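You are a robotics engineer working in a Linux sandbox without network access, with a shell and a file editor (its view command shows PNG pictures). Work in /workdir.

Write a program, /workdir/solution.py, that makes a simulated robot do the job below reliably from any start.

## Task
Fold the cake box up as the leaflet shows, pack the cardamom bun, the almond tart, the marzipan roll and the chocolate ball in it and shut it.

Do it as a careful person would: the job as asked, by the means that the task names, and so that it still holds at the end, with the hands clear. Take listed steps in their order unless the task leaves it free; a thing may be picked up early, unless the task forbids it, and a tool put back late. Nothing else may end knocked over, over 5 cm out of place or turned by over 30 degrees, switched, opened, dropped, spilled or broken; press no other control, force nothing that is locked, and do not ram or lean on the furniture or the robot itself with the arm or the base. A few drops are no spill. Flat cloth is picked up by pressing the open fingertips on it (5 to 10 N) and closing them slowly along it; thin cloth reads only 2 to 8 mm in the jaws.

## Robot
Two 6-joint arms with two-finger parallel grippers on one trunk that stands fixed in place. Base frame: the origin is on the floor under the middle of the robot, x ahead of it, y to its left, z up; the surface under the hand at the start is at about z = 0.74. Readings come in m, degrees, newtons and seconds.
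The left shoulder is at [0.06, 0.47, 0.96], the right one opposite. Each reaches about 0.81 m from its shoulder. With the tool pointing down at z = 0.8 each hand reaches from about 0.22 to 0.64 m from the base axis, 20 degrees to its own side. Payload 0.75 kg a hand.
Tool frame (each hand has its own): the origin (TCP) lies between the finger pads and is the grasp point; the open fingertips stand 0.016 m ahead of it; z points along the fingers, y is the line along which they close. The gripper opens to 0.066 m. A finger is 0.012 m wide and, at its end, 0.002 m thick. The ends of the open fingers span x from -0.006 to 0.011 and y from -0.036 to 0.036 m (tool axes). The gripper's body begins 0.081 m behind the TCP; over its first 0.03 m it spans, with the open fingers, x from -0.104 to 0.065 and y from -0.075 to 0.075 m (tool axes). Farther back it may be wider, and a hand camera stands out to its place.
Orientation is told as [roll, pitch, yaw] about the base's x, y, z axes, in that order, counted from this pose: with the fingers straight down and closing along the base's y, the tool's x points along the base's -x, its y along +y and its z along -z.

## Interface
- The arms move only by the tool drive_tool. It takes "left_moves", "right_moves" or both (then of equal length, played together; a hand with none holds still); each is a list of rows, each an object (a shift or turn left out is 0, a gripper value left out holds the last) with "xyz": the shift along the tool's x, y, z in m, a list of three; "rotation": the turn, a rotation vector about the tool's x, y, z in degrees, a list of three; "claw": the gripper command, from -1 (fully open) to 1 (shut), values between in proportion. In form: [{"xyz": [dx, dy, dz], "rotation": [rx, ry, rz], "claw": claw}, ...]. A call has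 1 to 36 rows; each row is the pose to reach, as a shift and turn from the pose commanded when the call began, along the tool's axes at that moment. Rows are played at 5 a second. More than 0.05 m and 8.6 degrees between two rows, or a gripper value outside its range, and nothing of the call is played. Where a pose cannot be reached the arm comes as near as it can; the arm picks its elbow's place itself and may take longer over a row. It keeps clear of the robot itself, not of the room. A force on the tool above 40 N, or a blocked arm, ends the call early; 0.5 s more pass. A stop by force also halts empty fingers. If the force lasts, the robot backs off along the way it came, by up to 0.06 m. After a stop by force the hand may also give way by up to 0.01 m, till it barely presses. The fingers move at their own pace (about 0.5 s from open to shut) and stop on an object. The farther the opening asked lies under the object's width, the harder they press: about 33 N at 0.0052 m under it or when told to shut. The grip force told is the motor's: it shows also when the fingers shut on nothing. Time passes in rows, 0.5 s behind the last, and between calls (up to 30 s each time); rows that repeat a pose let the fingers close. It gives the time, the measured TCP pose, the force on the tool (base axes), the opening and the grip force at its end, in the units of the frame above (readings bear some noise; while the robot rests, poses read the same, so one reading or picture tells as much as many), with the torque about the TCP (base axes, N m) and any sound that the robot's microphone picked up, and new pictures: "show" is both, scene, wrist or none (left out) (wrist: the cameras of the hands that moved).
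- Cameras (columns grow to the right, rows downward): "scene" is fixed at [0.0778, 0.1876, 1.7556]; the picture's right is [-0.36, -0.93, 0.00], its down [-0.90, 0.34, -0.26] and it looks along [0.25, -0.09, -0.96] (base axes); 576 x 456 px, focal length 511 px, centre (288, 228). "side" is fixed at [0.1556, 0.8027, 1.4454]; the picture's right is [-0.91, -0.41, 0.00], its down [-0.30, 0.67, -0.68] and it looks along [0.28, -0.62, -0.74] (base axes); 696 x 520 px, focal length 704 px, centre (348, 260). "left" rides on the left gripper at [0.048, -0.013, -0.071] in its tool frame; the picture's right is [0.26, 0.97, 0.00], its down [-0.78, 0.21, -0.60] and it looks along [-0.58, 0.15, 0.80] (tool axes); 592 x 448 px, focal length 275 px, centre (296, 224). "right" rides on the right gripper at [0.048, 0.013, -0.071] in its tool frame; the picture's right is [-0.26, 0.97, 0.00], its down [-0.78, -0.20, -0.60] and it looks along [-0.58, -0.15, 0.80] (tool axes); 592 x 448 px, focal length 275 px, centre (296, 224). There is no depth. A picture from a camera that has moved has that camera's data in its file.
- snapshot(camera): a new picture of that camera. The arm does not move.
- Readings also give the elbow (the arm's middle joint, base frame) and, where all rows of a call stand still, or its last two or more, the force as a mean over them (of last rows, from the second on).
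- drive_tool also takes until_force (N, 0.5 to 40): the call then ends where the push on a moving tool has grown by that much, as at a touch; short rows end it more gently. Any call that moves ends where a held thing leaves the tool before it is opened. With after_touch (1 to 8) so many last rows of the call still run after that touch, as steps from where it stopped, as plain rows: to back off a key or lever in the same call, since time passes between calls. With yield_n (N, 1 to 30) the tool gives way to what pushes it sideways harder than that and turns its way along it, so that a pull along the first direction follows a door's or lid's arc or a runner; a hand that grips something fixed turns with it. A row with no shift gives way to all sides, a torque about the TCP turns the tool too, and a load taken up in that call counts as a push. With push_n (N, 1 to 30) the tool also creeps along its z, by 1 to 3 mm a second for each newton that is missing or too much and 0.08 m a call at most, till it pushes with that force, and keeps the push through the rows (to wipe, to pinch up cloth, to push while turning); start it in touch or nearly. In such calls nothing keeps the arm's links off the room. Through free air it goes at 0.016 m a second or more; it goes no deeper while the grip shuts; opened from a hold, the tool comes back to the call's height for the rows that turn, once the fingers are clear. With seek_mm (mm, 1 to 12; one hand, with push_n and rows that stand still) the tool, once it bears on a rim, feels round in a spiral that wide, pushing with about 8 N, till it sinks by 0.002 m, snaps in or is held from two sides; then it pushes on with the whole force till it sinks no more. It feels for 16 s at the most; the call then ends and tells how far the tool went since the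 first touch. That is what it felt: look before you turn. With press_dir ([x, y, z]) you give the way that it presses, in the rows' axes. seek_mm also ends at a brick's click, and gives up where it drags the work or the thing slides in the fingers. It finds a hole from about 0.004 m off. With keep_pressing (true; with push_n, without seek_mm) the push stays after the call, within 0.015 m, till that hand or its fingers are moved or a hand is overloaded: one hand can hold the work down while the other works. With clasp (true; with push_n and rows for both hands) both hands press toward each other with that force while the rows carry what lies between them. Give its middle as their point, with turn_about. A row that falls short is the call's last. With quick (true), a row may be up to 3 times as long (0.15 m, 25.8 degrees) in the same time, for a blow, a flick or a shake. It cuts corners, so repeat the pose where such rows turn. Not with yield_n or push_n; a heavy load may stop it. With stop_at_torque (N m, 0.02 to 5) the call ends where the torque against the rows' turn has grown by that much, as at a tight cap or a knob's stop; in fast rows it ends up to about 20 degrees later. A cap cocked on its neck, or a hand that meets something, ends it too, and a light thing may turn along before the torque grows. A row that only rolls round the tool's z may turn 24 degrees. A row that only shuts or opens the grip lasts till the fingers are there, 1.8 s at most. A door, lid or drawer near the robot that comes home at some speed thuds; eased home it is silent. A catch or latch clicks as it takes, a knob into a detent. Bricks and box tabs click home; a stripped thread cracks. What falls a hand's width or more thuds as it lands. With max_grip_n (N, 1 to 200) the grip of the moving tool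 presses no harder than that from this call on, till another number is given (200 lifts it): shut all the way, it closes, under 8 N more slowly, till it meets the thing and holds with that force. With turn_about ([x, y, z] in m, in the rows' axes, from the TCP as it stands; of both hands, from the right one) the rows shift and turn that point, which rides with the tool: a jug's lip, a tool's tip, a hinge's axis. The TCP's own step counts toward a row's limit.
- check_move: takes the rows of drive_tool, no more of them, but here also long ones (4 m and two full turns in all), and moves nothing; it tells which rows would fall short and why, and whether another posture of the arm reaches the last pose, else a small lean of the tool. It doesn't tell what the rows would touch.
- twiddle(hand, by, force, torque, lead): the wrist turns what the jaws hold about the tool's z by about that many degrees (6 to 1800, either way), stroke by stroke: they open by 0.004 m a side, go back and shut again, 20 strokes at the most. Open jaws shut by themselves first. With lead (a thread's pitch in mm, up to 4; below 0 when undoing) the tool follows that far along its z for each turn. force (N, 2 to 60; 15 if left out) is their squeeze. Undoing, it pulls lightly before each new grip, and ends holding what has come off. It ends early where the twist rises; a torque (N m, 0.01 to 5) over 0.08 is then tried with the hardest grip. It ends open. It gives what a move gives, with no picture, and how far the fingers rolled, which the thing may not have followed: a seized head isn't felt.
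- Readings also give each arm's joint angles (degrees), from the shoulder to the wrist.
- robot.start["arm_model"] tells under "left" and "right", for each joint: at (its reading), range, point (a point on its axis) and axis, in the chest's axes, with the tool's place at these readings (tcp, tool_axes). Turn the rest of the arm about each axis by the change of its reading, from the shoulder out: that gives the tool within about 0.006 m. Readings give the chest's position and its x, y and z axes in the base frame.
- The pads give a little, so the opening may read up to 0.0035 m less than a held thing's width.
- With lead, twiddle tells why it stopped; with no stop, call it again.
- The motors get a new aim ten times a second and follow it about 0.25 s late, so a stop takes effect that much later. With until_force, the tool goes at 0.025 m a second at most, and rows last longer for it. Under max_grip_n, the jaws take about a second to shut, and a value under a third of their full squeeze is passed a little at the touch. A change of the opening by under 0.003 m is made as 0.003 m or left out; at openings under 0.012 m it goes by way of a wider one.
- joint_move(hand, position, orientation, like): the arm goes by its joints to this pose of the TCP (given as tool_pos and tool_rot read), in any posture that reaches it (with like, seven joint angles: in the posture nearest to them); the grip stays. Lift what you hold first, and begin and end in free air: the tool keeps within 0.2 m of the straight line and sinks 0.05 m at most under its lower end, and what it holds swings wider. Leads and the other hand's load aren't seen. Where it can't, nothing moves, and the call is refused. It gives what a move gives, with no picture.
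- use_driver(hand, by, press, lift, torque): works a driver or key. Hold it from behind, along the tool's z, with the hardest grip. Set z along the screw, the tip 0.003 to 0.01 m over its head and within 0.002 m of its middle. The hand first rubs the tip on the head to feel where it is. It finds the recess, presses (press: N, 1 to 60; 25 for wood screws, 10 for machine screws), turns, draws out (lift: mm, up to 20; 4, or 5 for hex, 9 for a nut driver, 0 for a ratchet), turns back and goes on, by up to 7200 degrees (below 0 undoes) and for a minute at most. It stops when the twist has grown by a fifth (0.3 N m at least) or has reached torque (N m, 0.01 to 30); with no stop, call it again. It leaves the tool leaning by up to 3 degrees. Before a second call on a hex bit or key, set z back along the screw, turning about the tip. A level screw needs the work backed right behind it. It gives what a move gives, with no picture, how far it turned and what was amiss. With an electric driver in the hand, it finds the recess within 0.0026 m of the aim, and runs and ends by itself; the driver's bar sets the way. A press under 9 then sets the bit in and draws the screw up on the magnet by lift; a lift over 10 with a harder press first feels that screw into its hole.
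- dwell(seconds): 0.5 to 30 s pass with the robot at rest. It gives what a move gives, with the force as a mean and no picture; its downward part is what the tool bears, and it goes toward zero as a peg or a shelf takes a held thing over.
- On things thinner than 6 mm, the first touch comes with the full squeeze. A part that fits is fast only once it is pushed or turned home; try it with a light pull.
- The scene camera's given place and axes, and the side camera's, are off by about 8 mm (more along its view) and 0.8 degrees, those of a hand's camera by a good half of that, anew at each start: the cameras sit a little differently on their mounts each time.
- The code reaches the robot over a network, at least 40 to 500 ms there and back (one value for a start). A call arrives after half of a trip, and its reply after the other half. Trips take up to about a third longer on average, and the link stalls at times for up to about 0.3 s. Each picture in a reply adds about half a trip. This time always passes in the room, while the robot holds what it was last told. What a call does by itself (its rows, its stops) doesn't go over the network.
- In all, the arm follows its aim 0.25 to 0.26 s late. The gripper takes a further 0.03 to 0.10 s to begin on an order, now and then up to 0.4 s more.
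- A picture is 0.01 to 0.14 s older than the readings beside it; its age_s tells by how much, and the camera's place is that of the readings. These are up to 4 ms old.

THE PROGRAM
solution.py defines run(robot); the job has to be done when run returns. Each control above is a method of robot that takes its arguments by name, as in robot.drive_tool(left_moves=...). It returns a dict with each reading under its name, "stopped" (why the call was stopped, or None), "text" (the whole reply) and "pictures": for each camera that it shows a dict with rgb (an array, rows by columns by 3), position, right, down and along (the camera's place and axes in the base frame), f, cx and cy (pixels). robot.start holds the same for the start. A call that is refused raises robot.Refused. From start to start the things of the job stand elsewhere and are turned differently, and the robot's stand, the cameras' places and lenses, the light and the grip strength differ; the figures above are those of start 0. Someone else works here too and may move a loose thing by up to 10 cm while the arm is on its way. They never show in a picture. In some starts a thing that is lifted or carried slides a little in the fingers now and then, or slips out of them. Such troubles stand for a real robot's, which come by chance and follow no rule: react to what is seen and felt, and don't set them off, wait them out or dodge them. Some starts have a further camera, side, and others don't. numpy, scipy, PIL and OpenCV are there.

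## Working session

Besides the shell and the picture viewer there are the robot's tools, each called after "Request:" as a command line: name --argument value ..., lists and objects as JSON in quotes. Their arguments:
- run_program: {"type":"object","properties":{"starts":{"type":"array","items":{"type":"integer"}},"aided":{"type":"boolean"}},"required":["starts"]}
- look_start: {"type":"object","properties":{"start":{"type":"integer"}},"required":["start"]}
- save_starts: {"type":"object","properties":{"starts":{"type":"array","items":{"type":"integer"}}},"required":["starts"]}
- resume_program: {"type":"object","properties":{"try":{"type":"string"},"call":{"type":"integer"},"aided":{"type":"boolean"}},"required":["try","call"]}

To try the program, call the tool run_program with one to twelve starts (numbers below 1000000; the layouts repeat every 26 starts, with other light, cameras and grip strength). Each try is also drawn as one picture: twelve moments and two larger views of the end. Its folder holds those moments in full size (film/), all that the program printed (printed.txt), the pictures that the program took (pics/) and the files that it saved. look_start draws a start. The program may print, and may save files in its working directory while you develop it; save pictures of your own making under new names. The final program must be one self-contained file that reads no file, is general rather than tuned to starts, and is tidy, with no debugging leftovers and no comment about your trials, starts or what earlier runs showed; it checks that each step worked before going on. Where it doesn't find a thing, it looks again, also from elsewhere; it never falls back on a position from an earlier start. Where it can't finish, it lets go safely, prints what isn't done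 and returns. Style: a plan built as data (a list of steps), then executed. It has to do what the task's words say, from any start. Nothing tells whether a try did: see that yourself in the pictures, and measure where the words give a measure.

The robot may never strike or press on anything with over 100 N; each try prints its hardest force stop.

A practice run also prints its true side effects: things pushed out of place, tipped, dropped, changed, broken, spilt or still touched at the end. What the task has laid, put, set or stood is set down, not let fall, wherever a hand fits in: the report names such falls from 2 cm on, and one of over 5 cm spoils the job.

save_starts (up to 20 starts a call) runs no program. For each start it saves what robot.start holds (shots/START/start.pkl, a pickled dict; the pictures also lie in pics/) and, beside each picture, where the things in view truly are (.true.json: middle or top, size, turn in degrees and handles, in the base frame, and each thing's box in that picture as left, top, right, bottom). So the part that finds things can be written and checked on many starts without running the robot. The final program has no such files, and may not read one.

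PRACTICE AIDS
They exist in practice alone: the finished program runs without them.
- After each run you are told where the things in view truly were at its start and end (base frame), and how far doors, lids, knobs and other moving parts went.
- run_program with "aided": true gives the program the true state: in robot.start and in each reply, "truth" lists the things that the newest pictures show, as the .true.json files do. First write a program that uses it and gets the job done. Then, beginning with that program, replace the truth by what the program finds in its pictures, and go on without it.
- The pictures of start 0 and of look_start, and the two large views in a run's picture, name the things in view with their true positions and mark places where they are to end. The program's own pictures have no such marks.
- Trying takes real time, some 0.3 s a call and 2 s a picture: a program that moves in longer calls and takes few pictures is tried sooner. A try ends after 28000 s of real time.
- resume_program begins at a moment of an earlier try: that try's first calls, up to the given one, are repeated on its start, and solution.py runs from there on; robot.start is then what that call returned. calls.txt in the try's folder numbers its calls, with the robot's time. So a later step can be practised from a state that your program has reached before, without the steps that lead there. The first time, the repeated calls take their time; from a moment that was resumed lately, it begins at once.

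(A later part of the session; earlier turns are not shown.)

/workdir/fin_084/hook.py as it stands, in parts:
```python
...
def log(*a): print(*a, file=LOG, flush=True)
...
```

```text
start 196: the program ran to its end; ended at 2080 s after 1932 calls; force stops 12, the hardest at 56 N; side effects: none; picture: runs/084_start196/film.png
truly, at the start (base frame, m): cake box middle [0.299, 0.22, 0.741], turned -16.0 degrees; cardamom bun middle [0.405, -0.109, 0.757], turned -121.0 degrees; cake box inside top [0.3, 0.221, 0.743], turned -16.0 degrees; almond tart middle [0.442, -0.227, 0.757], turned -37.0 degrees; marzipan roll middle [0.487, -0.153, 0.756], turned -26.0 degrees; chocolate ball middle [0.36, -0.179, 0.759], turned -121.0 degrees; cake tray middle [0.425, -0.167, 0.745], turned -121.0 degrees; cake box front wall middle [0.271, 0.12, 0.741], turned to -0.0 degrees (shut 90.0, open 0.0); cake box wall top middle [0.263, 0.092, 0.741], turned to -0.0 degrees (shut 90.0, open 0.0); cake box right front ear middle [0.385, 0.089, 0.741], turned to -0.0 degrees (shut 90.0, open 0.0); cake box inner wall middle [0.255, 0.063, 0.741], turned to -0.0 degrees (shut 90.0, open 0.0); cake box right side middle [0.413, 0.188, 0.741], turned to -0.0 degrees (shut 90.0, open 0.0); cake box left front ear middle [0.158, 0.153, 0.741], turned to -0.0 degrees (shut 90.0, open 0.0); cake box left side middle [0.185, 0.252, 0.741], turned to -0.0 degrees (shut 90.0, open 0.0); cake box back wall middle [0.327, 0.319, 0.741], turned to -0.0 degrees (shut 90.0, open 0.0); cake box right back ear middle [0.44, 0.287, 0.741], turned to 0.0 degrees (shut 90.0, open 0.0)
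truly, at the end (base frame, m): cake box middle [0.338, 0.126, 0.741], turned -5.0 degrees; cardamom bun middle [0.364, 0.156, 0.756], turned -50.0 degrees; cake box inside top [0.338, 0.128, 0.743], turned -5.0 degrees; almond tart middle [0.313, 0.111, 0.756], turned -103.0 degrees; marzipan roll middle [0.388, 0.107, 0.755], turned 60.0 degrees; chocolate ball middle [0.294, 0.169, 0.758], turned -131.0 degrees; cake box back wall middle [0.345, 0.203, 0.768], turned to 87.9 degrees (shut 90.0, open 0.0); cake tray middle [0.425, -0.168, 0.745], turned -120.0 degrees; cake box right back ear middle [0.407, 0.193, 0.768], turned to 90.5 degrees (shut 90.0, open 0.0); cake box lid middle [0.339, 0.133, 0.791], turned to 94.8 degrees (shut 90.0, open 0.0); cake box left lid wing middle [0.254, 0.138, 0.771], turned to 94.5 degrees (shut 90.0, open 0.0); cake box left side middle [0.247, 0.134, 0.768], turned to 89.8 degrees (shut 90.0, open 0.0); cake box right lid wing middle [0.425, 0.123, 0.771], turned to 92.4 degrees (shut 90.0, open 0.0); cake box right side middle [0.43, 0.118, 0.768], turned to 89.8 degrees (shut 90.0, open 0.0); cake box wall top middle [0.332, 0.053, 0.794], turned to 91.9 degrees (shut 90.0, open 0.0); cake box leaflet middle [0.64, 0.225, 0.873], turned -93.0 degrees
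truly, parts that move: cake box front wall turns from 90 (shut) to 0 (open) degrees: -0 at the start, -0.1 to 91 on the way, 89.5 at the end; cake box wall top turns from 90 (shut) to 0 (open) degrees: -0 at the start, -0.1 to 97.1 on the way, 91.9 at the end; cake box right front ear turns from 90 (shut) to 0 (open) degrees: -0 at the start, -38.8 to 143.2 on the way, 89.6 at the end; cake box inner wall turns from 90 (shut) to 0 (open) degrees: -0 at the start, -0 to 109.4 on the way, 88.5 at the end; cake box right side turns from 90 (shut) to 0 (open) degrees: -0 at the start, -0 to 149.6 on the way, 89.8 at the end; cake box left front ear turns from 90 (shut) to 0 (open) degrees: -0 at the start, -27.9 to 148.5 on the way, 89.6 at the end; cake box left side turns from 90 (shut) to 0 (open) degrees: -0 at the start, -0 to 147 on the way, 89.8 at the end; cake box back wall turns from 90 (shut) to 0 (open) degrees: -0 at the start, -1 to 91 on the way, 87.9 at the end
Could not shut the lid: it did not stay.
Not done: shut the lid

start 198: the program ran to its end; ended at 103 s after 60 calls; force stops 0; side effects: none; picture: runs/084_start198/film.png
truly, at the start (base frame, m): cake box middle [0.407, 0.261, 0.741], turned 13.0 degrees; cardamom bun middle [0.448, -0.194, 0.757], turned 28.0 degrees; cake box inside top [0.406, 0.263, 0.743], turned 13.0 degrees; almond tart middle [0.478, -0.074, 0.757], turned 112.0 degrees; marzipan roll middle [0.401, -0.113, 0.756], turned 123.0 degrees; chocolate ball middle [0.523, -0.158, 0.759], turned 28.0 degrees; cake box left front ear middle [0.314, 0.135, 0.741], turned to -0.0 degrees (shut 90.0, open 0.0); cake box left side middle [0.291, 0.235, 0.741], turned to 0.0 degrees (shut 90.0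, open 0.0); cake box front wall middle [0.429, 0.161, 0.741], turned to -0.0 degrees (shut 90.0, open 0.0); cake box wall top middle [0.436, 0.131, 0.741], turned to -0.0 degrees (shut 90.0, open 0.0); cake box inner wall middle [0.442, 0.103, 0.741], turned to -0.0 degrees (shut 90.0, open 0.0); cake box left back ear middle [0.269, 0.335, 0.741], turned to 0.0 degrees (shut 90.0, open 0.0); cake box back wall middle [0.384, 0.362, 0.741], turned to -0.0 degrees (shut 90.0, open 0.0); cake tray middle [0.461, -0.134, 0.745], turned 28.0 degrees; cake box right front ear middle [0.544, 0.187, 0.741], turned to -0.0 degrees (shut 90.0, open 0.0); cake box right side middle [0.522, 0.287, 0.741], turned to -0.0 degrees (shut 90.0, open 0.0)
truly, at the end (base frame, m): cake box middle [0.407, 0.261, 0.741], turned 13.0 degrees; cardamom bun middle [0.448, -0.194, 0.757], turned 28.0 degrees; cake box inside top [0.406, 0.263, 0.743], turned 13.0 degrees; almond tart middle [0.478, -0.074, 0.757], turned 112.0 degrees; marzipan roll middle [0.401, -0.113, 0.756], turned 123.0 degrees; chocolate ball middle [0.523, -0.158, 0.759], turned 28.0 degrees; cake box left lid wing middle [0.257, 0.437, 0.741], turned to 0.0 degrees (shut 90.0, open 0.0); cake box lid middle [0.362, 0.458, 0.741], turned to 0.0 degrees (shut 90.0, open 0.0); cake box left back ear middle [0.269, 0.335, 0.741], turned to 0.0 degrees (shut 90.0, open 0.0); cake box back wall middle [0.384, 0.362, 0.741], turned to -0.0 degrees (shut 90.0, open 0.0); cake box lid flap middle [0.342, 0.549, 0.741], turned to 0.0 degrees (shut 90.0, open 0.0); cake box right lid wing middle [0.466, 0.484, 0.741], turned to 0.0 degrees (shut 90.0, open 0.0); cake box left side middle [0.291, 0.235, 0.741], turned to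 0.0 degrees (shut 90.0, open 0.0); cake box right back ear middle [0.499, 0.387, 0.741], turned to 0.0 degrees (shut 90.0, open 0.0); cake box right side middle [0.522, 0.287, 0.741], turned to -0.0 degrees (shut 90.0, open 0.0); cake tray middle [0.461, -0.134, 0.745], turned 28.0 degrees
truly, parts that move: cake box left front ear turns from 90 (shut) to 0 (open) degrees: -0 at the start, -0 to -0 on the way, -0 at the end; cake box left side turns from 90 (shut) to 0 (open) degrees: 0 at the start, 0 to 0 on the way, 0 at the end; cake box front wall turns from 90 (shut) to 0 (open) degrees: -0 at the start, -0 to -0 on the way, -0 at the end; cake box wall top turns from 90 (shut) to 0 (open) degrees: -0 at the start, -0 to -0 on the way, -0 at the end; cake box inner wall turns from 90 (shut) to 0 (open) degrees: -0 at the start, -0 to -0 on the way, -0 at the end; cake box left back ear turns from 90 (shut) to 0 (open) degrees: 0 at the start, 0 to 0 on the way, 0 at the end; cake box back wall turns from 90 (shut) to 0 (open) degrees: -0 at the start, -0 to -0 on the way, -0 at the end; cake box right front ear turns from 90 (shut) to 0 (open) degrees: -0 at the start, -0 to -0 on the way, -0 at the end
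Could not fold the right side up: the right hand cannot get at the blank.
Not done: fold the right side up; fold the right wing up; fold the flap up; fold the left side up; fold the left wing up; fold the inner wall up; fold the left side up; turn the left back ear in; turn the left front ear in; fold the right side up; turn the right back ear in; turn the right front ear in; lift the front wall; roll the inner wall over and click it home; set the back ears square; raise the back wall and lid; pack the cardamom bun; pack the almond tart; pack the marzipan roll; pack the chocolate ball; shut the lid

start 200: the program ran to its end; ended at 2655 s after 2055 calls; force stops 13, the hardest at 51 N; side effects: none; picture: runs/084_start200/film.png
truly, at the start (base frame, m): cake box middle [0.305, 0.243, 0.741], turned 20.0 degrees; cardamom bun middle [0.441, -0.22, 0.757], turned 50.0 degrees; cake box inside top [0.304, 0.245, 0.743], turned 20.0 degrees; almond tart middle [0.423, -0.098, 0.757], turned 134.0 degrees; marzipan roll middle [0.367, -0.163, 0.756], turned 145.0 degrees; chocolate ball middle [0.496, -0.158, 0.759], turned 50.0 degrees; cake tray middle [0.43, -0.159, 0.745], turned 50.0 degrees; cake box left front ear middle [0.229, 0.107, 0.741], turned to -0.0 degrees (shut 90.0, open 0.0); cake box wall top middle [0.35, 0.118, 0.741], turned to -0.0 degrees (shut 90.0, open 0.0); cake box front wall middle [0.34, 0.146, 0.741], turned to -0.0 degrees (shut 90.0, open 0.0); cake box inner wall middle [0.36, 0.09, 0.741], turned to -0.0 degrees (shut 90.0, open 0.0); cake box left side middle [0.194, 0.203, 0.741], turned to -0.0 degrees (shut 90.0, open 0.0); cake box right front ear middle [0.451, 0.187, 0.741], turned to -0.0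 degrees (shut 90.0, open 0.0); cake box left back ear middle [0.159, 0.299, 0.741], turned to 0.0 degrees (shut 90.0, open 0.0); cake box right side middle [0.416, 0.283, 0.741], turned to -0.0 degrees (shut 90.0, open 0.0); cake box back wall middle [0.27, 0.34, 0.741], turned to -0.0 degrees (shut 90.0, open 0.0)
truly, at the end (base frame, m): cake box middle [0.341, 0.111, 0.741], turned -6.0 degrees; cardamom bun middle [0.365, 0.14, 0.756], turned 146.0 degrees; cake box inside top [0.341, 0.113, 0.743], turned -6.0 degrees; almond tart middle [0.315, 0.097, 0.756], turned 75.0 degrees; marzipan roll middle [0.389, 0.09, 0.755], turned -122.0 degrees; chocolate ball middle [0.296, 0.157, 0.758], turned 54.0 degrees; cake box back wall middle [0.349, 0.188, 0.768], turned to 88.4 degrees (shut 90.0, open 0.0); cake tray middle [0.433, -0.175, 0.745], turned 49.0 degrees; cake box right back ear middle [0.411, 0.175, 0.768], turned to 95.2 degrees (shut 90.0, open 0.0); cake box lid middle [0.342, 0.118, 0.792], turned to 93.9 degrees (shut 90.0, open 0.0); cake box left side middle [0.25, 0.121, 0.768], turned to 89.8 degrees (shut 90.0, open 0.0); cake box right lid wing middle [0.428, 0.106, 0.771], turned to 91.0 degrees (shut 90.0, open 0.0); cake box right side middle [0.432, 0.102, 0.768], turned to 89.8 degrees (shut 90.0, open 0.0); cake box leaflet middle [0.641, 0.235, 0.873], turned -102.0 degrees; cake box wall top middle [0.333, 0.038, 0.795], turned to 83.4 degrees (shut 90.0, open 0.0); cake box left front ear middle [0.271, 0.045, 0.768], turned to 89.6 degrees (shut 90.0, open 0.0)
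truly, parts that move: cake box left front ear turns from 90 (shut) to 0 (open) degrees: -0 at the start, -37.1 to 150.4 on the way, 89.6 at the end; cake box wall top turns from 90 (shut) to 0 (open) degrees: -0 at the start, -0.1 to 96.7 on the way, 83.4 at the end; cake box front wall turns from 90 (shut) to 0 (open) degrees: -0 at the start, -0.1 to 91 on the way, 89.6 at the end; cake box inner wall turns from 90 (shut) to 0 (open) degrees: -0 at the start, -0.2 to 109.2 on the way, 96.8 at the end; cake box left side turns from 90 (shut) to 0 (open) degrees: -0 at the start, -0 to 149 on the way, 89.8 at the end; cake box right front ear turns from 90 (shut) to 0 (open) degrees: -0 at the start, -29.5 to 144.8 on the way, 89.6 at the end; cake box left back ear turns from 90 (shut) to 0 (open) degrees: 0 at the start, -37.1 to 168.1 on the way, 94.9 at the end; cake box right side turns from 90 (shut) to 0 (open) degrees: -0 at the start, -0 to 147.1 on the way, 89.8 at the end
The box is folded, packed and shut.

start 203: the program ran to its end; ended at 1883 s after 1859 calls; force stops 14, the hardest at 48 N; side effects: none; picture: runs/084_start203/film.png
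truly, at the start (base frame, m): cake box middle [0.33, 0.185, 0.741], turned 33.0 degrees; cardamom bun middle [0.325, -0.263, 0.757], turned 23.0 degrees; cake box inside top [0.329, 0.187, 0.743], turned 33.0 degrees; almond tart middle [0.366, -0.146, 0.757], turned 107.0 degrees; marzipan roll middle [0.286, -0.179, 0.756], turned 118.0 degrees; chocolate ball middle [0.403, -0.234, 0.759], turned 23.0 degrees; cake box front wall middle [0.387, 0.099, 0.741], turned to -0.0 degrees (shut 90.0, open 0.0); cake box wall top middle [0.403, 0.074, 0.741], turned to -0.0 degrees (shut 90.0, open 0.0); cake box right front ear middle [0.485, 0.164, 0.741], turned to -0.0 degrees (shut 90.0, open 0.0); cake box inner wall middle [0.419, 0.049, 0.741], turned to -0.0 degrees (shut 90.0, open 0.0); cake box right side middle [0.429, 0.25, 0.741], turned to -0.0 degrees (shut 90.0, open 0.0); cake box left front ear middle [0.288, 0.035, 0.741], turned to -0.0 degrees (shut 90.0, open 0.0); cake box left side middle [0.231, 0.121, 0.741], turned to 0.0 degrees (shut 90.0, open 0.0); cake box back wall middle [0.274, 0.272, 0.741], turned to -0.0 degrees (shut 90.0, open 0.0); cake box right back ear middle [0.373, 0.336, 0.741], turned to 0.0 degrees (shut 90.0, open 0.0); cake box left back ear middle [0.175, 0.206, 0.741], turned to 0.0 degrees (shut 90.0, open 0.0)
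truly, at the end (base frame, m): cake box middle [0.337, 0.118, 0.741], turned -5.0 degrees; cardamom bun middle [0.36, 0.148, 0.756], turned 139.0 degrees; cake box inside top [0.337, 0.12, 0.743], turned -5.0 degrees; almond tart middle [0.313, 0.107, 0.756], turned 82.0 degrees; marzipan roll middle [0.384, 0.099, 0.755], turned -119.0 degrees; chocolate ball middle [0.293, 0.163, 0.758], turned 11.0 degrees; cake tray middle [0.344, -0.206, 0.745], turned 22.0 degrees; cake box left back ear middle [0.281, 0.196, 0.768], turned to 90.8 degrees (shut 90.0, open 0.0); cake box back wall middle [0.344, 0.196, 0.768], turned to 87.9 degrees (shut 90.0, open 0.0); cake box right back ear middle [0.405, 0.186, 0.768], turned to 90.8 degrees (shut 90.0, open 0.0); cake box lid middle [0.338, 0.125, 0.791], turned to 94.6 degrees (shut 90.0, open 0.0); cake box left side middle [0.246, 0.126, 0.768], turned to 89.9 degrees (shut 90.0, open 0.0); cake box right lid wing middle [0.422, 0.116, 0.771], turned to 95.1 degrees (shut 90.0, open 0.0); cake box right side middle [0.428, 0.111, 0.768], turned to 89.9 degrees (shut 90.0, open 0.0); cake box wall top middle [0.331, 0.045, 0.795], turned to 87.3 degrees (shut 90.0, open 0.0); cake box lid flap middle [0.332, 0.053, 0.766], turned to 83.8 degrees (shut 90.0, open 0.0)
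truly, parts that move: cake box front wall turns from 90 (shut) to 0 (open) degrees: -0 at the start, -0.1 to 91.6 on the way, 89.5 at the end; cake box wall top turns from 90 (shut) to 0 (open) degrees: -0 at the start, -0.1 to 97.4 on the way, 87.3 at the end; cake box right front ear turns from 90 (shut) to 0 (open) degrees: -0 at the start, -31.3 to 145.6 on the way, 89.6 at the end; cake box inner wall turns from 90 (shut) to 0 (open) degrees: -0 at the start, -0 to 109.3 on the way, 93.1 at the end; cake box right side turns from 90 (shut) to 0 (open) degrees: -0 at the start, -0 to 147.7 on the way, 89.9 at the end; cake box left front ear turns from 90 (shut) to 0 (open) degrees: -0 at the start, -52.1 to 150.3 on the way, 89.6 at the end; cake box left side turns from 90 (shut) to 0 (open) degrees: 0 at the start, 0 to 152.7 on the way, 89.9 at the end; cake box back wall turns from 90 (shut) to 0 (open) degrees: -0 at the start, -0.3 to 91 on the way, 87.9 at the end
The box is folded, packed and shut.

start 204: the program ran to its end; ended at 1712 s after 1899 calls; force stops 19, the hardest at 48 N; side effects: none; picture: runs/084_start204/film.png
truly, at the start (base frame, m): cake box middle [0.378, 0.155, 0.741], turned 2.0 degrees; cardamom bun middle [0.369, -0.141, 0.757], turned -163.0 degrees; cake box inside top [0.378, 0.156, 0.743], turned 2.0 degrees; almond tart middle [0.316, -0.253, 0.757], turned -79.0 degrees; marzipan roll middle [0.399, -0.229, 0.756], turned -68.0 degrees; chocolate ball middle [0.288, -0.162, 0.759], turned -163.0 degrees; cake box front wall middle [0.381, 0.052, 0.741], turned to -0.0 degrees (shut 90.0, open 0.0); cake box wall top middle [0.382, 0.022, 0.741], turned to -0.0 degrees (shut 90.0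, open 0.0); cake box left side middle [0.26, 0.151, 0.741], turned to -0.0 degrees (shut 90.0, open 0.0); cake box left front ear middle [0.263, 0.049, 0.741], turned to -0.0 degrees (shut 90.0, open 0.0); cake box inner wall middle [0.383, -0.008, 0.741], turned to -0.0 degrees (shut 90.0, open 0.0); cake tray middle [0.344, -0.198, 0.745], turned -163.0 degrees; cake box back wall middle [0.375, 0.258, 0.741], turned to -0.0 degrees (shut 90.0, open 0.0); cake box right side middle [0.496, 0.159, 0.741], turned to -0.0 degrees (shut 90.0, open 0.0); cake box right front ear middle [0.499, 0.056, 0.741], turned to -0.0 degrees (shut 90.0, open 0.0); cake box left back ear middle [0.257, 0.253, 0.741], turned to 0.0 degrees (shut 90.0, open 0.0)
truly, at the end (base frame, m): cake box middle [0.336, 0.109, 0.741], turned -5.0 degrees; cardamom bun middle [0.369, -0.141, 0.757], turned -163.0 degrees; cake box inside top [0.336, 0.111, 0.743], turned -5.0 degrees; almond tart middle [0.316, -0.253, 0.757], turned -79.0 degrees; marzipan roll middle [0.399, -0.229, 0.756], turned -68.0 degrees; chocolate ball middle [0.288, -0.162, 0.759], turned -163.0 degrees; cake box lid flap middle [0.363, 0.39, 0.761], turned to 63.9 degrees (shut 90.0, open 0.0); cake box left lid wing middle [0.27, 0.321, 0.762], turned to 92.9 degrees (shut 90.0, open 0.0); cake box lid middle [0.355, 0.309, 0.741], turned to -0.0 degrees (shut 90.0, open 0.0); cake box right lid wing middle [0.441, 0.304, 0.762], turned to 91.7 degrees (shut 90.0, open 0.0); cake tray middle [0.344, -0.198, 0.745], turned -163.0 degrees; cake box left back ear middle [0.28, 0.199, 0.768], turned to 66.5 degrees (shut 90.0, open 0.0); cake box back wall middle [0.346, 0.212, 0.741], turned to -0.0 degrees (shut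 90.0, open 0.0); cake box right back ear middle [0.407, 0.181, 0.77], turned to 80.3 degrees (shut 90.0, open 0.0); cake box left side middle [0.245, 0.117, 0.768], turned to 89.8 degrees (shut 90.0, open 0.0); cake box wall top middle [0.326, 0.0, 0.787], turned to 31.9 degrees (shut 90.0, open 0.0)
truly, parts that move: cake box front wall turns from 90 (shut) to 0 (open) degrees: -0 at the start, -0.1 to 90.6 on the way, 52 at the end; cake box wall top turns from 90 (shut) to 0 (open) degrees: -0 at the start, -0 to 62.2 on the way, 31.9 at the end; cake box left side turns from 90 (shut) to 0 (open) degrees: -0 at the start, -0 to 150.9 on the way, 89.8 at the end; cake box left front ear turns from 90 (shut) to 0 (open) degrees: -0 at the start, -45.1 to 148.9 on the way, 87.2 at the end; cake box inner wall turns from 90 (shut) to 0 (open) degrees: -0 at the start, -0 to 127.1 on the way, 73.6 at the end; cake box back wall turns from 90 (shut) to 0 (open) degrees: -0 at the start, -0.7 to 1.2 on the way, -0 at the end; cake box right side turns from 90 (shut) to 0 (open) degrees: -0 at the start, -0 to 146.2 on the way, 86.9 at the end; cake box right front ear turns from 90 (shut) to 0 (open) degrees: -0 at the start, -27.6 to 143.7 on the way, 85 at the end
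Could not roll the inner wall over and click it home: it did not stay.
Not done: roll the inner wall over and click it home; set the back ears square; raise the back wall and lid; pack the cardamom bun; pack the almond tart; pack the marzipan roll; pack the chocolate ball; shut the lid

start 206: the program ran to its end; ended at 2911 s after 2281 calls; force stops 20, the hardest at 57 N; side effects: none; picture: runs/084_start206/film.png
truly, at the start (base frame, m): cake box middle [0.418, 0.211, 0.741], turned -3.0 degrees; cardamom bun middle [0.446, -0.154, 0.757], turned 175.0 degrees; cake box inside top [0.418, 0.213, 0.743], turned -3.0 degrees; almond tart middle [0.355, -0.238, 0.757], turned -101.0 degrees; marzipan roll middle [0.441, -0.246, 0.756], turned -90.0 degrees; chocolate ball middle [0.363, -0.143, 0.759], turned 175.0 degrees; cake box left front ear middle [0.294, 0.115, 0.741], turned to -0.0 degrees (shut 90.0, open 0.0); cake box front wall middle [0.412, 0.108, 0.741], turned to -0.0 degrees (shut 90.0, open 0.0); cake box wall top middle [0.41, 0.078, 0.741], turned to -0.0 degrees (shut 90.0, open 0.0); cake box inner wall middle [0.409, 0.049, 0.741], turned to -0.0 degrees (shut 90.0, open 0.0); cake tray middle [0.402, -0.197, 0.745], turned 175.0 degrees; cake box left side middle [0.3, 0.218, 0.741], turned to -0.0 degrees (shut 90.0, open 0.0); cake box right front ear middle [0.53, 0.102, 0.741], turned to -0.0 degrees (shut 90.0, open 0.0); cake box left back ear middle [0.306, 0.32, 0.741], turned to 0.0 degrees (shut 90.0, open 0.0); cake box right side middle [0.536, 0.205, 0.741], turned to -0.0 degrees (shut 90.0, open 0.0); cake box back wall middle [0.423, 0.314, 0.741], turned to -0.0 degrees (shut 90.0, open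 0.0)
truly, at the end (base frame, m): cake box middle [0.339, 0.117, 0.741], turned -6.0 degrees; cardamom bun middle [0.367, 0.148, 0.756], turned -147.0 degrees; cake box inside top [0.339, 0.119, 0.743], turned -6.0 degrees; almond tart middle [0.314, 0.104, 0.756], turned -102.0 degrees; marzipan roll middle [0.388, 0.1, 0.755], turned -121.0 degrees; chocolate ball middle [0.295, 0.162, 0.758], turned 165.0 degrees; cake box back wall middle [0.347, 0.194, 0.768], turned to 88.4 degrees (shut 90.0, open 0.0); cake box left back ear middle [0.284, 0.194, 0.768], turned to 93.8 degrees (shut 90.0, open 0.0); cake box lid middle [0.34, 0.123, 0.791], turned to 94.0 degrees (shut 90.0, open 0.0); cake box left lid wing middle [0.254, 0.129, 0.771], turned to 93.3 degrees (shut 90.0, open 0.0); cake box left side middle [0.248, 0.126, 0.768], turned to 89.9 degrees (shut 90.0, open 0.0); cake box right lid wing middle [0.426, 0.113, 0.771], turned to 91.3 degrees (shut 90.0, open 0.0); cake box right side middle [0.43, 0.108, 0.768], turned to 89.9 degrees (shut 90.0, open 0.0); cake box wall top middle [0.332, 0.044, 0.795], turned to 86.8 degrees (shut 90.0, open 0.0); cake box lid flap middle [0.333, 0.051, 0.766], turned to 84.5 degrees (shut 90.0, open 0.0); cake box inner wall middle [0.332, 0.047, 0.769], turned to 93.6 degrees (shut 90.0, open 0.0)
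truly, parts that move: cake box left front ear turns from 90 (shut) to 0 (open) degrees: -0 at the start, -53.6 to 148.9 on the way, 89.6 at the end; cake box front wall turns from 90 (shut) to 0 (open) degrees: -0 at the start, -0.1 to 90.8 on the way, 89.5 at the end; cake box wall top turns from 90 (shut) to 0 (open) degrees: -0 at the start, -0.1 to 97.1 on the way, 86.8 at the end; cake box inner wall turns from 90 (shut) to 0 (open) degrees: -0 at the start, -0.2 to 110.4 on the way, 93.6 at the end; cake box left side turns from 90 (shut) to 0 (open) degrees: -0 at the start, -0 to 153.4 on the way, 89.9 at the end; cake box right front ear turns from 90 (shut) to 0 (open) degrees: -0 at the start, -27.9 to 142.7 on the way, 89.6 at the end; cake box left back ear turns from 90 (shut) to 0 (open) degrees: 0 at the start, -53.5 to 167.3 on the way, 93.8 at the end; cake box right side turns from 90 (shut) to 0 (open) degrees: -0 at the start, -0 to 146.9 on the way, 89.9 at the end
```

```bash
cd /workdir; python3 - <<'EOF'
import glob,re,collections
S=collections.defaultdict(list)
for f in sorted(glob.glob('runs/084*/log.txt')):
    for l in open(f):
        if l.startswith('PIN'):
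            p=l.split(); a,b=map(float,p[4].split('=>'))
            S[p[1],p[2]].append(b>=7)
            if p[1]=='iw': print(f[9:18],l.strip())
for k in sorted(S): print(k,sum(S[k]),len(S[k]))
EOF
grep -H "FAILED\|CRASH\|HALT" runs/084*/log.txt | cut -c10-200
```

```text
start182/ PIN iw - 9 0.0=>7.4 418 211 0 top 41
start182/ PIN iw - 8 7.4=>12.4 420 214 -1 top 37
start185/ PIN iw - 9 0.1=>0.3 428 208 0 top 41
start185/ PIN iw - 8 0.3=>0.3 430 207 1 top 41
start185/ PIN iw - 11 0.3=>9.7 433 210 0 top 41
start190/ PIN iw - 9 0.0=>0.3 414 218 1 top 41
start190/ PIN iw - 8 0.3=>0.1 414 218 1 top 41
start190/ PIN iw - 11 0.1=>0.0 416 221 1 top 41
start190/ PIN iw - 9 0.0=>0.3 417 227 1 top 41
start190/ PIN iw - 8 0.3=>6.4 419 232 -1 top 41
start190/ PIN iw - 11 6.4=>14.3 411 214 0 top 38
start191/ PIN iw - 9 0.0=>4.9 411 215 -4 top 41
start191/ PIN iw - 8 4.9=>11.7 416 218 -6 top 39
start194/ PIN iw - 9 0.0=>5.8 409 205 2 top 41
start194/ PIN iw - 8 5.8=>13.9 411 209 -0 top 38
start195/ PIN iw - 9 0.0=>10.6 440 208 0 top 41
start196/ PIN iw - 9 0.0=>13.1 415 213 -6 top 48
start200/ PIN iw - 9 0.0=>0.6 419 243 -5 top 41
start200/ PIN iw - 8 0.6=>0.3 422 247 -7 top 41
start200/ PIN iw - 11 0.3=>0.5 423 248 -7 top 41
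start200/ PIN iw - 9 0.5=>0.3 410 240 -6 top 41
start200/ PIN iw - 8 0.3=>0.6 411 243 -6 top 41
start200/ PIN iw - 11 0.6=>6.4 413 243 -6 top 41
start200/ PIN iw - 9 6.4=>12.9 418 248 -8 top 38
start203/ PIN iw - 9 0.1=>13.8 425 213 -0 top 48
start204/ PIN iw - 9 0.0=>4.9 417 211 0 top 48
start204/ PIN iw - 8 4.9=>20.8 421 214 -2 top 48
start206/ PIN iw - 9 0.0=>0.1 435 208 1 top 41
start206/ PIN iw - 8 0.1=>1.0 436 208 1 top 41
start206/ PIN iw - 11 1.0=>12.8 438 211 -0 top 41
('f', '-') 3 8
('f', 'P') 7 10
('iw', '-') 12 30
('ls', '-') 8 19
('ls', 'P') 3 14
('lw', '-') 1 3
('lw', 'P') 10 10
('rs', '-') 6 16
('rs', 'P') 5 19
('rw', '-') 5 8
('rw', 'P') 6 9
start191/log.txt:--- FAILED 1877 Unreachable the right hand does not reach [ 0.35 -0.02  0.79] joints<follow<plan<bring<pack
start191/log.txt:--- FAILED 1912 Unreachable the right hand does not reach [ 0.35 -0.02  0.79] joints<follow<plan<bring<pack
start191/log.txt:--- FAILED 1936 Unreachable the right hand would fall short play<travel<pack<run<run
start191/log.txt:--- FAILED 1963 Unreachable the right hand does not reach [ 0.35 -0.02  0.79] joints<follow<plan<bring<pack
start191/log.txt:--- FAILED 1993 Unreachable the right hand would fall short play<pack<run<run<<module>
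start191/log.txt:--- FAILED 1994 Unreachable the right hand would fall short play<<genexpr><ease<let_go<run
start191/log.txt:--- FAILED 1995 Unreachable the right hand would fall short play<<genexpr><ease<let_go<run
start191/log.txt:--- FAILED 1996 Unreachable the right hand would fall short play<travel<park<look<survey
start191/log.txt:--- FAILED 1997 Unreachable the right hand would fall short play<travel<overlook<locate_cake<pack
start191/log.txt:--- FAILED 1998 Unreachable the right hand would fall short play<travel<overlook<locate_cake<pack
start191/log.txt:--- FAILED 1999 Unreachable the right hand would fall short play<travel<overlook<locate_cake<pack
start191/log.txt:--- FAILED 2000 Unreachable the right hand would fall short play<travel<overlook<locate_cake<pack
start191/log.txt:--- FAILED 2001 Unreachable the right hand would fall short play<travel<overlook<locate_cake<pack
start191/log.txt:--- FAILED 2002 Unreachable the right hand would fall short play<travel<overlook<locate_cake<pack
start191/log.txt:--- FAILED 2002 Failed it is nowhere to be seen locate_cake<pack<run<run<<module>
start191/log.txt:--- FAILED 2003 Unreachable the right hand would fall short play<<genexpr><ease<let_go<run
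start191/log.txt:--- FAILED 2004 Unreachable the right hand would fall short play<<genexpr><ease<let_go<run
start191/log.txt:--- FAILED 2005 Unreachable the right hand would fall short play<travel<park<look<survey
start191/log.txt:--- FAILED 2006 Unreachable the right hand would fall short play<travel<overlook<locate_cake<pack
start191/log.txt:--- FAILED 2007 Unreachable the right hand would fall short play<travel<overlook<locate_cake<pack
start191/log.txt:--- FAILED 2008 Unreachable the right hand would fall short play<travel<overlook<locate_cake<pack
start191/log.txt:--- FAILED 2009 Unreachable the right hand would fall short play<travel<overlook<locate_cake<pack
start191/log.txt:--- FAILED 2010 Unreachable the right hand would fall short play<travel<overlook<locate_cake<pack
start191/log.txt:--- FAILED 2011 Unreachable the right hand would fall short play<travel<overlook<locate_cake<pack
start191/log.txt:--- FAILED 2011 Failed it is nowhere to be seen locate_cake<pack<run<run<<module>
start191/log.txt:--- FAILED 2012 Unreachable the right hand would fall short play<<genexpr><ease<let_go<run
start191/log.txt:--- FAILED 2013 Unreachable the right hand would fall short play<<genexpr><ease<let_go<run
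start191/log.txt:--- FAILED 2014 Unreachable the right hand would fall short play<travel<park<look<survey
start191/log.txt:--- FAILED 2015 Unreachable the right hand would fall short play<travel<park<run<run
start194/log.txt:--- FAILED 1472 Unreachable the right hand would fall short play<build<clinch<lock_front<run
start194/log.txt:--- FAILED 1609 Unreachable the right hand would fall short play<build<clinch<lock_front<run
start194/log.txt:--- FAILED 1622 Unreachable the right hand would fall short play<build<clinch<lock_front<run
start194/log.txt:--- FAILED 1679 Unreachable the right hand would fall short play<build<clinch<lock_front<run
start194/log.txt:--- FAILED 1692 Unreachable the right hand would fall short play<build<clinch<lock_front<run
start194/log.txt:--- FAILED 2040 Failed the flap does not go in shut_lid<run<run<<module><_run_code
start196/log.txt:--- FAILED 1780 Unreachable the right hand does not reach [0.3  0.17 0.75] joints<pack<run<run<<module>
start198/log.txt:--- FAILED 32 Unreachable the right hand does not reach [0.41 0.08 0.85] joints<arc<travel<calibrate<run
start198/log.txt:--- FAILED 46 Failed the right hand cannot get at the blank choose<drag<place<bend<run
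start198/log.txt:--- FAILED 50 Failed the right hand cannot get at the blank choose<drag<place<bend<run
start198/log.txt:--- FAILED 54 Failed the right hand cannot get at the blank choose<drag<place<bend<run
start206/log.txt:=== HALT 2281 2909.2
```

```bash
cd /workdir && awk '/=== STEP 17/{p=1} p' runs/084_start191/log.txt | grep -v "FIT\|FAILED 199[4-9]\|FAILED 20" | cut -c1-190 | head -120
```

```text
=== STEP 17 pack the cardamom bun 1855 t1979
TEXT 1857 ['head pan, tilt: [-11.2, 67.9]']
  1857 travel<park l 1981.5 [-69.7 298.4 240.7] e 0.5 2.5 0.7 / 0.1 -0.3 0.0 ff 0 0 0 F 12 -2 2 b 5 w 65.8 0.1
TEXT 1859 ['head pan, tilt: [-11.2, 67.9]']
  1859 travel<park r 1986.2 [2.6 -472.3 242.5] e -3.2 -2.0 2.5 / 0.9 -0.1 0.0 ff 0 0 0 F 9 7 0 b 3 w 65.8 0.0
CAKE 1860 bun scene 220 match 0.54 298 -332 0 err -1.0 -1.0 22.0 local 3 -452 17 tilt 0
CAKE 1860 tart scene 220 match 0.40 342 -207 45.0 err 1.0 7.0 106.0 local 33 -331 17 tilt 0
CAKE 1860 roll scene 220 match 0.43 263 -250 115.0 err 3.0 -4.0 117.0 local -44 -371 16 tilt 2
CAKE 1860 ball scene 220 match 0.43 379 -305 0 err 2.0 -3.0 22.0 local 78 -415 19 tilt 0
TEXT 1862 ['head pan, tilt: [-11.2, 67.9]']
  1862 travel<overlook r 1993.8 [0.2 -400.5 181.6] e -1.6 1.9 4.5 / 1.0 -0.6 -0.1 ff 0 0 0 F 10 5 0 b 5 w 65.8 0.0
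CAKE 1863 bun right 170 match 0.75 302 -332 0 err 3.0 -1.5 22.0 local 3 -452 17 tilt 0
TEXT 1865 ['head pan, tilt: [-11.2, 67.9]']
TEXT 1867 ['head pan, tilt: [-11.2, 67.9]']
  1867 travel<pack r 2002.4 [6.7 -447.6 54.9] e -1.6 3.5 -0.1 / 0.6 0.2 0.2 ff 0 0 0 F 2 2 8 b -1 w 65.8 0.1
CAKE 1868 bun right 24 match 0.78 300 -331 0 err 1.0 -0.5 22.0 local 3 -452 17 tilt 0
TEXT 1871 ['head pan, tilt: [-11.2, 67.9]']
  1871 pack<run r 2004.7 [6.4 -446.8 32.1] e -1.4 3.5 0.1 / 0.5 0.4 0.4 ff 0 0 0 F 2 1 7 b -2 w 65.8 0.0
TEXT 1873 ['head pan, tilt: [-11.2, 67.9]']
  1873 pack<run r 2006.7 [9.2 -446.4 10.4] e 1.4 4.0 0.4 / -0.0 -0.1 0.5 ff 0 0 0 F -6 -3 8 b -0 w 65.8 0.0
TEXT 1875 ['head pan, tilt: [-11.2, 67.9]']
  1875 bring<pack r 2009.6 [10.9 -446.2 10.2] e 3.1 4.2 0.2 / 0.0 -0.6 0.5 ff 0 0 0 F -3 -2 6 b -1 w 47.0 2.0
TEXT 1877 ['head pan, tilt: [-11.2, 67.9]']
  1877 bring<pack r 2011.3 [9.0 -445.3 57.5] e 1.2 5.0 4.5 / 0.9 -0.4 0.5 ff 0 0 0 F 1 -2 -11 b -7 w 47.0 1.4
--- FAILED 1877 Unreachable the right hand does not reach [ 0.35 -0.02  0.79] joints<follow<plan<bring<pack
TEXT 1879 ['head pan, tilt: [-11.2, 67.9]']
  1879 pack<run r 2012.4 [9.9 -445.2 58.2] e 2.1 5.2 5.2 / 0.9 -0.5 0.4 ff 0 0 0 F -0 -2 -10 b -3 w 47.0 1.9
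TEXT 1881 ['head pan, tilt: [-11.2, 67.9]']
  1881 set_down<pack r 2014.1 [7.5 -447.3 24.9] e -0.3 3.0 -0.1 / 0.2 -0.3 0.7 ff 0 0 0 F 2 2 7 b -1 w 47.0 1.8
TEXT 1883 ['head pan, tilt: [-11.2, 67.9]']
  1883 set_down<pack r 2015.9 [10.0 -447.3 10.3] e 2.2 3.1 0.3 / -0.2 -0.2 0.3 ff 0 0 0 F -4 -4 7 b -1 w 47.0 2.3
TEXT 1885 ['head pan, tilt: [-11.2, 67.9]']
  1885 set_down<pack r 2018.6 [10.3 -447.4 10.3] e 2.5 3.0 0.3 / -0.2 -0.3 0.2 ff 0 0 0 F -1 1 0 b -4 w 64.1 0.1
TEXT 1887 ['head pan, tilt: [-11.2, 67.9]']
  1887 set_down<pack r 2021.4 [-0.8 -451.1 118.3] e -0.7 4.9 5.8 / 1.5 -0.2 0.8 ff 0 0 0 F 1 0 -11 b -0 w 64.1 0.0
TEXT 1889 ['head pan, tilt: [-11.2, 67.9]']
  1889 travel<park r 2025.5 [0.9 -464.3 241.7] e -5.0 6.0 1.7 / 2.4 1.6 2.0 ff 0 0 0 F -7 -3 -5 b -8 w 64.1 0.0
TEXT 1891 ['head pan, tilt: [-11.2, 67.9]']
  1891 travel<look l 2028.1 [-40.1 150.3 228.9] e -0.1 0.3 -1.1 / 0.3 -0.1 0.1 ff 0 0 0 F -9 8 -2 b -4 w 65.8 0.0
--- survey<run 1893 t2028 339 119 -6 d 1.5 -0.2 0.2 fw90 iw179 bw41 l5 f59 rs90 rfe90 rbe96 rw92 ls90 lfe90 lbe95 lw88 
TEXT 1895 ['head pan, tilt: [-11.2, 67.9]']
  1895 travel<park l 2031.3 [-71.2 295.9 241.7] e -0.6 -0.0 1.7 / 0.2 -0.3 -0.3 ff 0 0 0 F 12 -2 0 b 3 w 65.8 0.1
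TEXT 1897 ['head pan, tilt: [-11.2, 67.9]']
  1897 travel<overlook r 2037.8 [0.6 -396.4 184.5] e -1.9 5.9 7.4 / 1.8 -0.4 1.0 ff 0 0 0 F 8 3 2 b 6 w 64.1 0.0
CAKE 1898 bun right 170 match 0.76 301 -332 0 err 3.0 -1.5 22.0 local 3 -451 17 tilt 0
TEXT 1900 ['head pan, tilt: [-11.2, 67.9]']
TEXT 1902 ['head pan, tilt: [-11.2, 67.9]']
  1902 travel<pack r 2046.7 [6.7 -447.8 55.4] e -1.4 3.2 0.4 / 0.4 0.2 0.4 ff 0 0 0 F 2 1 7 b -3 w 64.1 0.0
CAKE 1903 bun right 24 match 0.79 297 -332 0 err -1.0 -1.5 22.0 local 3 -451 17 tilt 0
TEXT 1906 ['head pan, tilt: [-11.2, 67.9]']
  1906 pack<run r 2049.0 [6.9 -447.8 32.8] e -0.6 2.5 0.8 / 0.4 0.0 0.3 ff 0 0 0 F 3 1 7 b -2 w 64.1 0.0
TEXT 1908 ['head pan, tilt: [-11.2, 67.9]']
  1908 pack<run r 2050.9 [9.2 -448.0 9.9] e 1.7 2.3 -0.1 / -0.0 -0.3 0.0 ff 0 0 0 F -3 -5 8 b 0 w 64.1 0.1
TEXT 1910 ['head pan, tilt: [-11.2, 67.9]']
  1910 bring<pack r 2053.8 [10.3 -447.3 9.9] e 2.7 2.9 -0.1 / 0.0 -0.4 0.0 ff 0 0 0 F -3 -2 6 b -1 w 46.4 2.4
TEXT 1912 ['head pan, tilt: [-11.2, 67.9]']
  1912 bring<pack r 2055.6 [8.3 -444.9 57.0] e 0.7 5.3 4.0 / 0.6 -0.4 0.5 ff 0 0 0 F -1 -0 -12 b -6 w 46.4 1.6
--- FAILED 1912 Unreachable the right hand does not reach [ 0.35 -0.02  0.79] joints<follow<plan<bring<pack
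TEXT 1914 ['head pan, tilt: [-11.2, 67.9]']
  1914 pack<run r 2056.7 [8.5 -445.3 57.6] e 0.9 4.9 4.6 / 0.6 -0.4 0.5 ff 0 0 0 F -0 0 -12 b -5 w 46.4 2.1
TEXT 1916 ['head pan, tilt: [-11.2, 67.9]']
  1916 set_down<pack r 2058.5 [7.0 -448.2 24.6] e -0.5 2.0 -0.4 / -0.0 -0.2 0.2 ff 0 0 0 F 4 -0 7 b -1 w 46.4 2.2
TEXT 1918 ['head pan, tilt: [-11.2, 67.9]']
  1918 set_down<pack r 2060.2 [7.4 -446.8 9.9] e -0.1 3.4 -0.1 / -0.1 -0.1 0.6 ff 0 0 0 F -6 -1 9 b 1 w 46.4 2.5
TEXT 1920 ['head pan, tilt: [-11.2, 67.9]']
  1920 set_down<pack r 2062.6 [7.5 -446.7 9.8] e 0.0 3.6 -0.2 / -0.1 -0.1 0.7 ff 0 0 0 F 0 0 -1 b -5 w 64.4 0.1
TEXT 1922 ['head pan, tilt: [-11.2, 67.9]']
  1922 set_down<pack r 2065.3 [-1.7 -451.3 117.7] e -1.4 4.6 5.2 / 1.1 -0.0 0.9 ff 0 0 0 F 0 2 -11 b 0 w 64.4 0.0
TEXT 1924 ['head pan, tilt: [-11.2, 67.9]']
  1924 travel<park r 2069.4 [2.9 -466.1 240.6] e -3.7 4.1 0.6 / 1.7 1.2 1.5 ff 0 0 0 F -8 -3 -4 b -7 w 64.4 0.0
TEXT 1926 ['head pan, tilt: [-11.2, 67.9]']
  1926 travel<look l 2071.9 [-38.5 150.0 227.3] e 1.5 0.0 -2.7 / 0.4 0.1 0.0 ff 0 0 0 F -10 7 -2 b -4 w 65.8 0.0
--- survey<run 1928 t2072 339 119 -6 d 1.2 0.0 0.1 fw90 iw179 bw41 l5 f59 rs90 rfe90 rbe96 rw92 ls90 lfe90 lbe95 lw88 
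TEXT 1930 ['head pan, tilt: [-11.2, 67.9]']
  1930 travel<park l 2075.2 [-71.3 297.5 244.0] e -1.0 1.8 4.0 / 0.1 -0.1 -0.2 ff 0 0 0 F 12 -3 2 b 4 w 65.8 0.0
TEXT 1932 ['head pan, tilt: [-11.2, 67.9]']
  1932 travel<overlook r 2081.7 [-0.3 -397.5 183.1] e -3.3 5.0 6.0 / 1.7 -0.2 0.6 ff 0 0 0 F 8 7 1 b 5 w 64.4 0.1
CAKE 1933 bun right 170 match 0.76 298 -330 0 err 3.0 -0.5 23.0 local 0 -451 17 tilt 0
TEXT 1935 ['head pan, tilt: [-11.2, 67.9]']
SHORT right hand would fall short: row 2 (row 2: the arm can't take that pose from this posture; short by 0.013 m and 1.0 degrees; another posture of the arm reaches the last pose)
--- FAILED 1936 Unreachable the right hand would fall short play<travel<pack<run<run
TEXT 1938 ['head pan, tilt: [-11.2, 67.9]']
  1938 <genexpr><ease r 2093.1 [-4.6 -453.9 166.2] e -1.0 0.9 5.2 / 0.7 -0.5 0.3 ff 0 0 0 F -0 2 -10 b 2 w 64.4 0.1
TEXT 1940 ['head pan, tilt: [-11.2, 67.9]']
  1940 travel<park r 2096.6 [6.1 -470.4 240.9] e -1.0 0.0 0.9 / 0.8 0.7 0.3 ff 0 0 0 F -7 -3 -6 b -9 w 64.4 0.0
TEXT 1942 ['head pan, tilt: [-11.2, 67.9]']
  1942 travel<look l 2099.2 [-39.5 148.7 227.1] e 0.5 -1.3 -2.9 / 0.2 -0.3 0.3 ff 0 0 0 F -9 6 -3 b -6 w 65.8 0.0
--- survey<run 1944 t2099 339 119 -6 d 1.2 -0.2 0.1 fw90 iw179 bw41 l5 f59 rs90 rfe90 rbe96 rw92 ls90 lfe90 lbe95 lw88 
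TEXT 1946 ['head pan, tilt: [-11.2, 67.9]']
  1946 travel<park l 2102.4 [-71.5 296.9 242.8] e -1.1 1.0 2.8 / 0.2 -0.2 -0.5 ff 0 0 0 F 12 -3 1 b 4 w 65.8 0.1
TEXT 1948 ['head pan, tilt: [-11.2, 67.9]']
  1948 travel<overlook r 2109.0 [2.3 -399.7 183.7] e -0.8 2.6 6.6 / 1.3 -0.5 0.2 ff 0 0 0 F 8 4 0 b 5 w 64.4 0.0
CAKE 1949 bun right 170 match 0.76 298 -331 0 err 3.0 -1.5 23.0 local 0 -451 17 tilt 0
TEXT 1951 ['head pan, tilt: [-11.2, 67.9]']
TEXT 1953 ['head pan, tilt: [-11.2, 67.9]']
  1953 travel<pack r 2118.2 [4.8 -445.9 56.1] e -0.8 4.5 1.1 / 0.6 0.1 0.1 ff 0 0 0 F 2 -0 8 b -2 w 64.4 0.1
CAKE 1954 bun right 24 match 0.79 295 -331 0 err -0.0 -1.5 23.0 local 0 -451 17 tilt 0
TEXT 1957 ['head pan, tilt: [-11.2, 67.9]']
  1957 pack<run r 2120.4 [2.5 -445.3 32.0] e -2.7 4.4 0.0 / 0.6 0.2 0.6 ff 0 0 0 F 2 2 8 b -1 w 64.4 0.2
TEXT 1959 ['head pan, tilt: [-11.2, 67.9]']
  1959 pack<run r 2122.3 [5.5 -446.3 10.5] e 0.4 3.5 0.5 / 0.3 -0.2 0.4 ff 0 0 0 F -4 -4 9 b 1 w 64.4 0.1
TEXT 1961 ['head pan, tilt: [-11.2, 67.9]']
  1961 bring<pack r 2125.3 [6.5 -445.3 10.1] e 1.4 4.5 0.1 / 0.3 -0.2 0.4 ff 0 0 0 F -4 -2 5 b -2 w 46.7 2.0
TEXT 1963 ['head pan, tilt: [-11.2, 67.9]']
  1963 bring<pack r 2127.0 [5.4 -444.8 55.4] e 0.2 5.0 2.4 / 0.6 -0.3 0.5 ff 0 0 0 F 0 -0 -12 b -7 w 47.0 1.8
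--- FAILED 1963 Unreachable the right hand does not reach [ 0.35 -0.02  0.79] joints<follow<plan<bring<pack
TEXT 1965 ['head pan, tilt: [-11.2, 67.9]']
  1965 pack<run r 2128.2 [6.0 -444.3 56.1] e 0.9 5.5 3.1 / 0.6 -0.4 0.6 ff 0 0 0 F 0 0 -12 b -4 w 47.0 2.5
TEXT 1967 ['head pan, tilt: [-11.2, 67.9]']
  1967 set_down<pack r 2129.9 [4.1 -447.7 25.3] e -1.1 2.0 0.3 / 0.1 0.2 0.5 ff 0 0 0 F 2 4 8 b -0 w 47.0 2.5
TEXT 1969 ['head pan, tilt: [-11.2, 67.9]']
  1969 set_down<pack r 2131.6 [5.3 -447.4 10.4] e 0.1 2.4 0.4 / 0.2 -0.3 0.0 ff 0 0 0 F -3 -4 8 b -1 w 47.0 1.9
TEXT 1971 ['head pan, tilt: [-11.2, 67.9]']
  1971 set_down<pack r 2134.0 [5.5 -447.2 10.4] e 0.3 2.6 0.4 / 0.2 -0.3 0.0 ff 0 0 0 F -0 1 -1 b -5 w 63.8 0.0
TEXT 1973 ["right hand out of reach, approached as far as the arm can: row 5 (row 5: the arm can't take that pose from this posture; short by 0.005 m and 0.0 degrees)", 'head pan, tilt: [-11
  1973 set_down<pack r 2135.9 [-2.0 -450.0 69.9] e 0.7 5.4 -42.6 / 0.8 -0.8 0.8 ff 0 0 0 F -0 0 -12 b -8 w 63.8 0.2
TEXT 1975 ['head pan, tilt: [-11.2, 67.9]']
  1975 travel<park r 2140.3 [4.8 -465.4 185.8] e -2.4 4.8 -54.2 / 1.1 2.1 1.1 ff 0 0 0 F 1 1 -9 b 2 w 63.8 0.1
TEXT 1977 ['head pan, tilt: [-11.2, 67.9]']
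  1977 travel<look l 2142.8 [-39.2 152.7 227.0] e 0.8 2.7 -3.0 / 0.4 0.2 0.3 ff 0 0 0 F -9 6 -2 b -5 w 65.8 0.1
```

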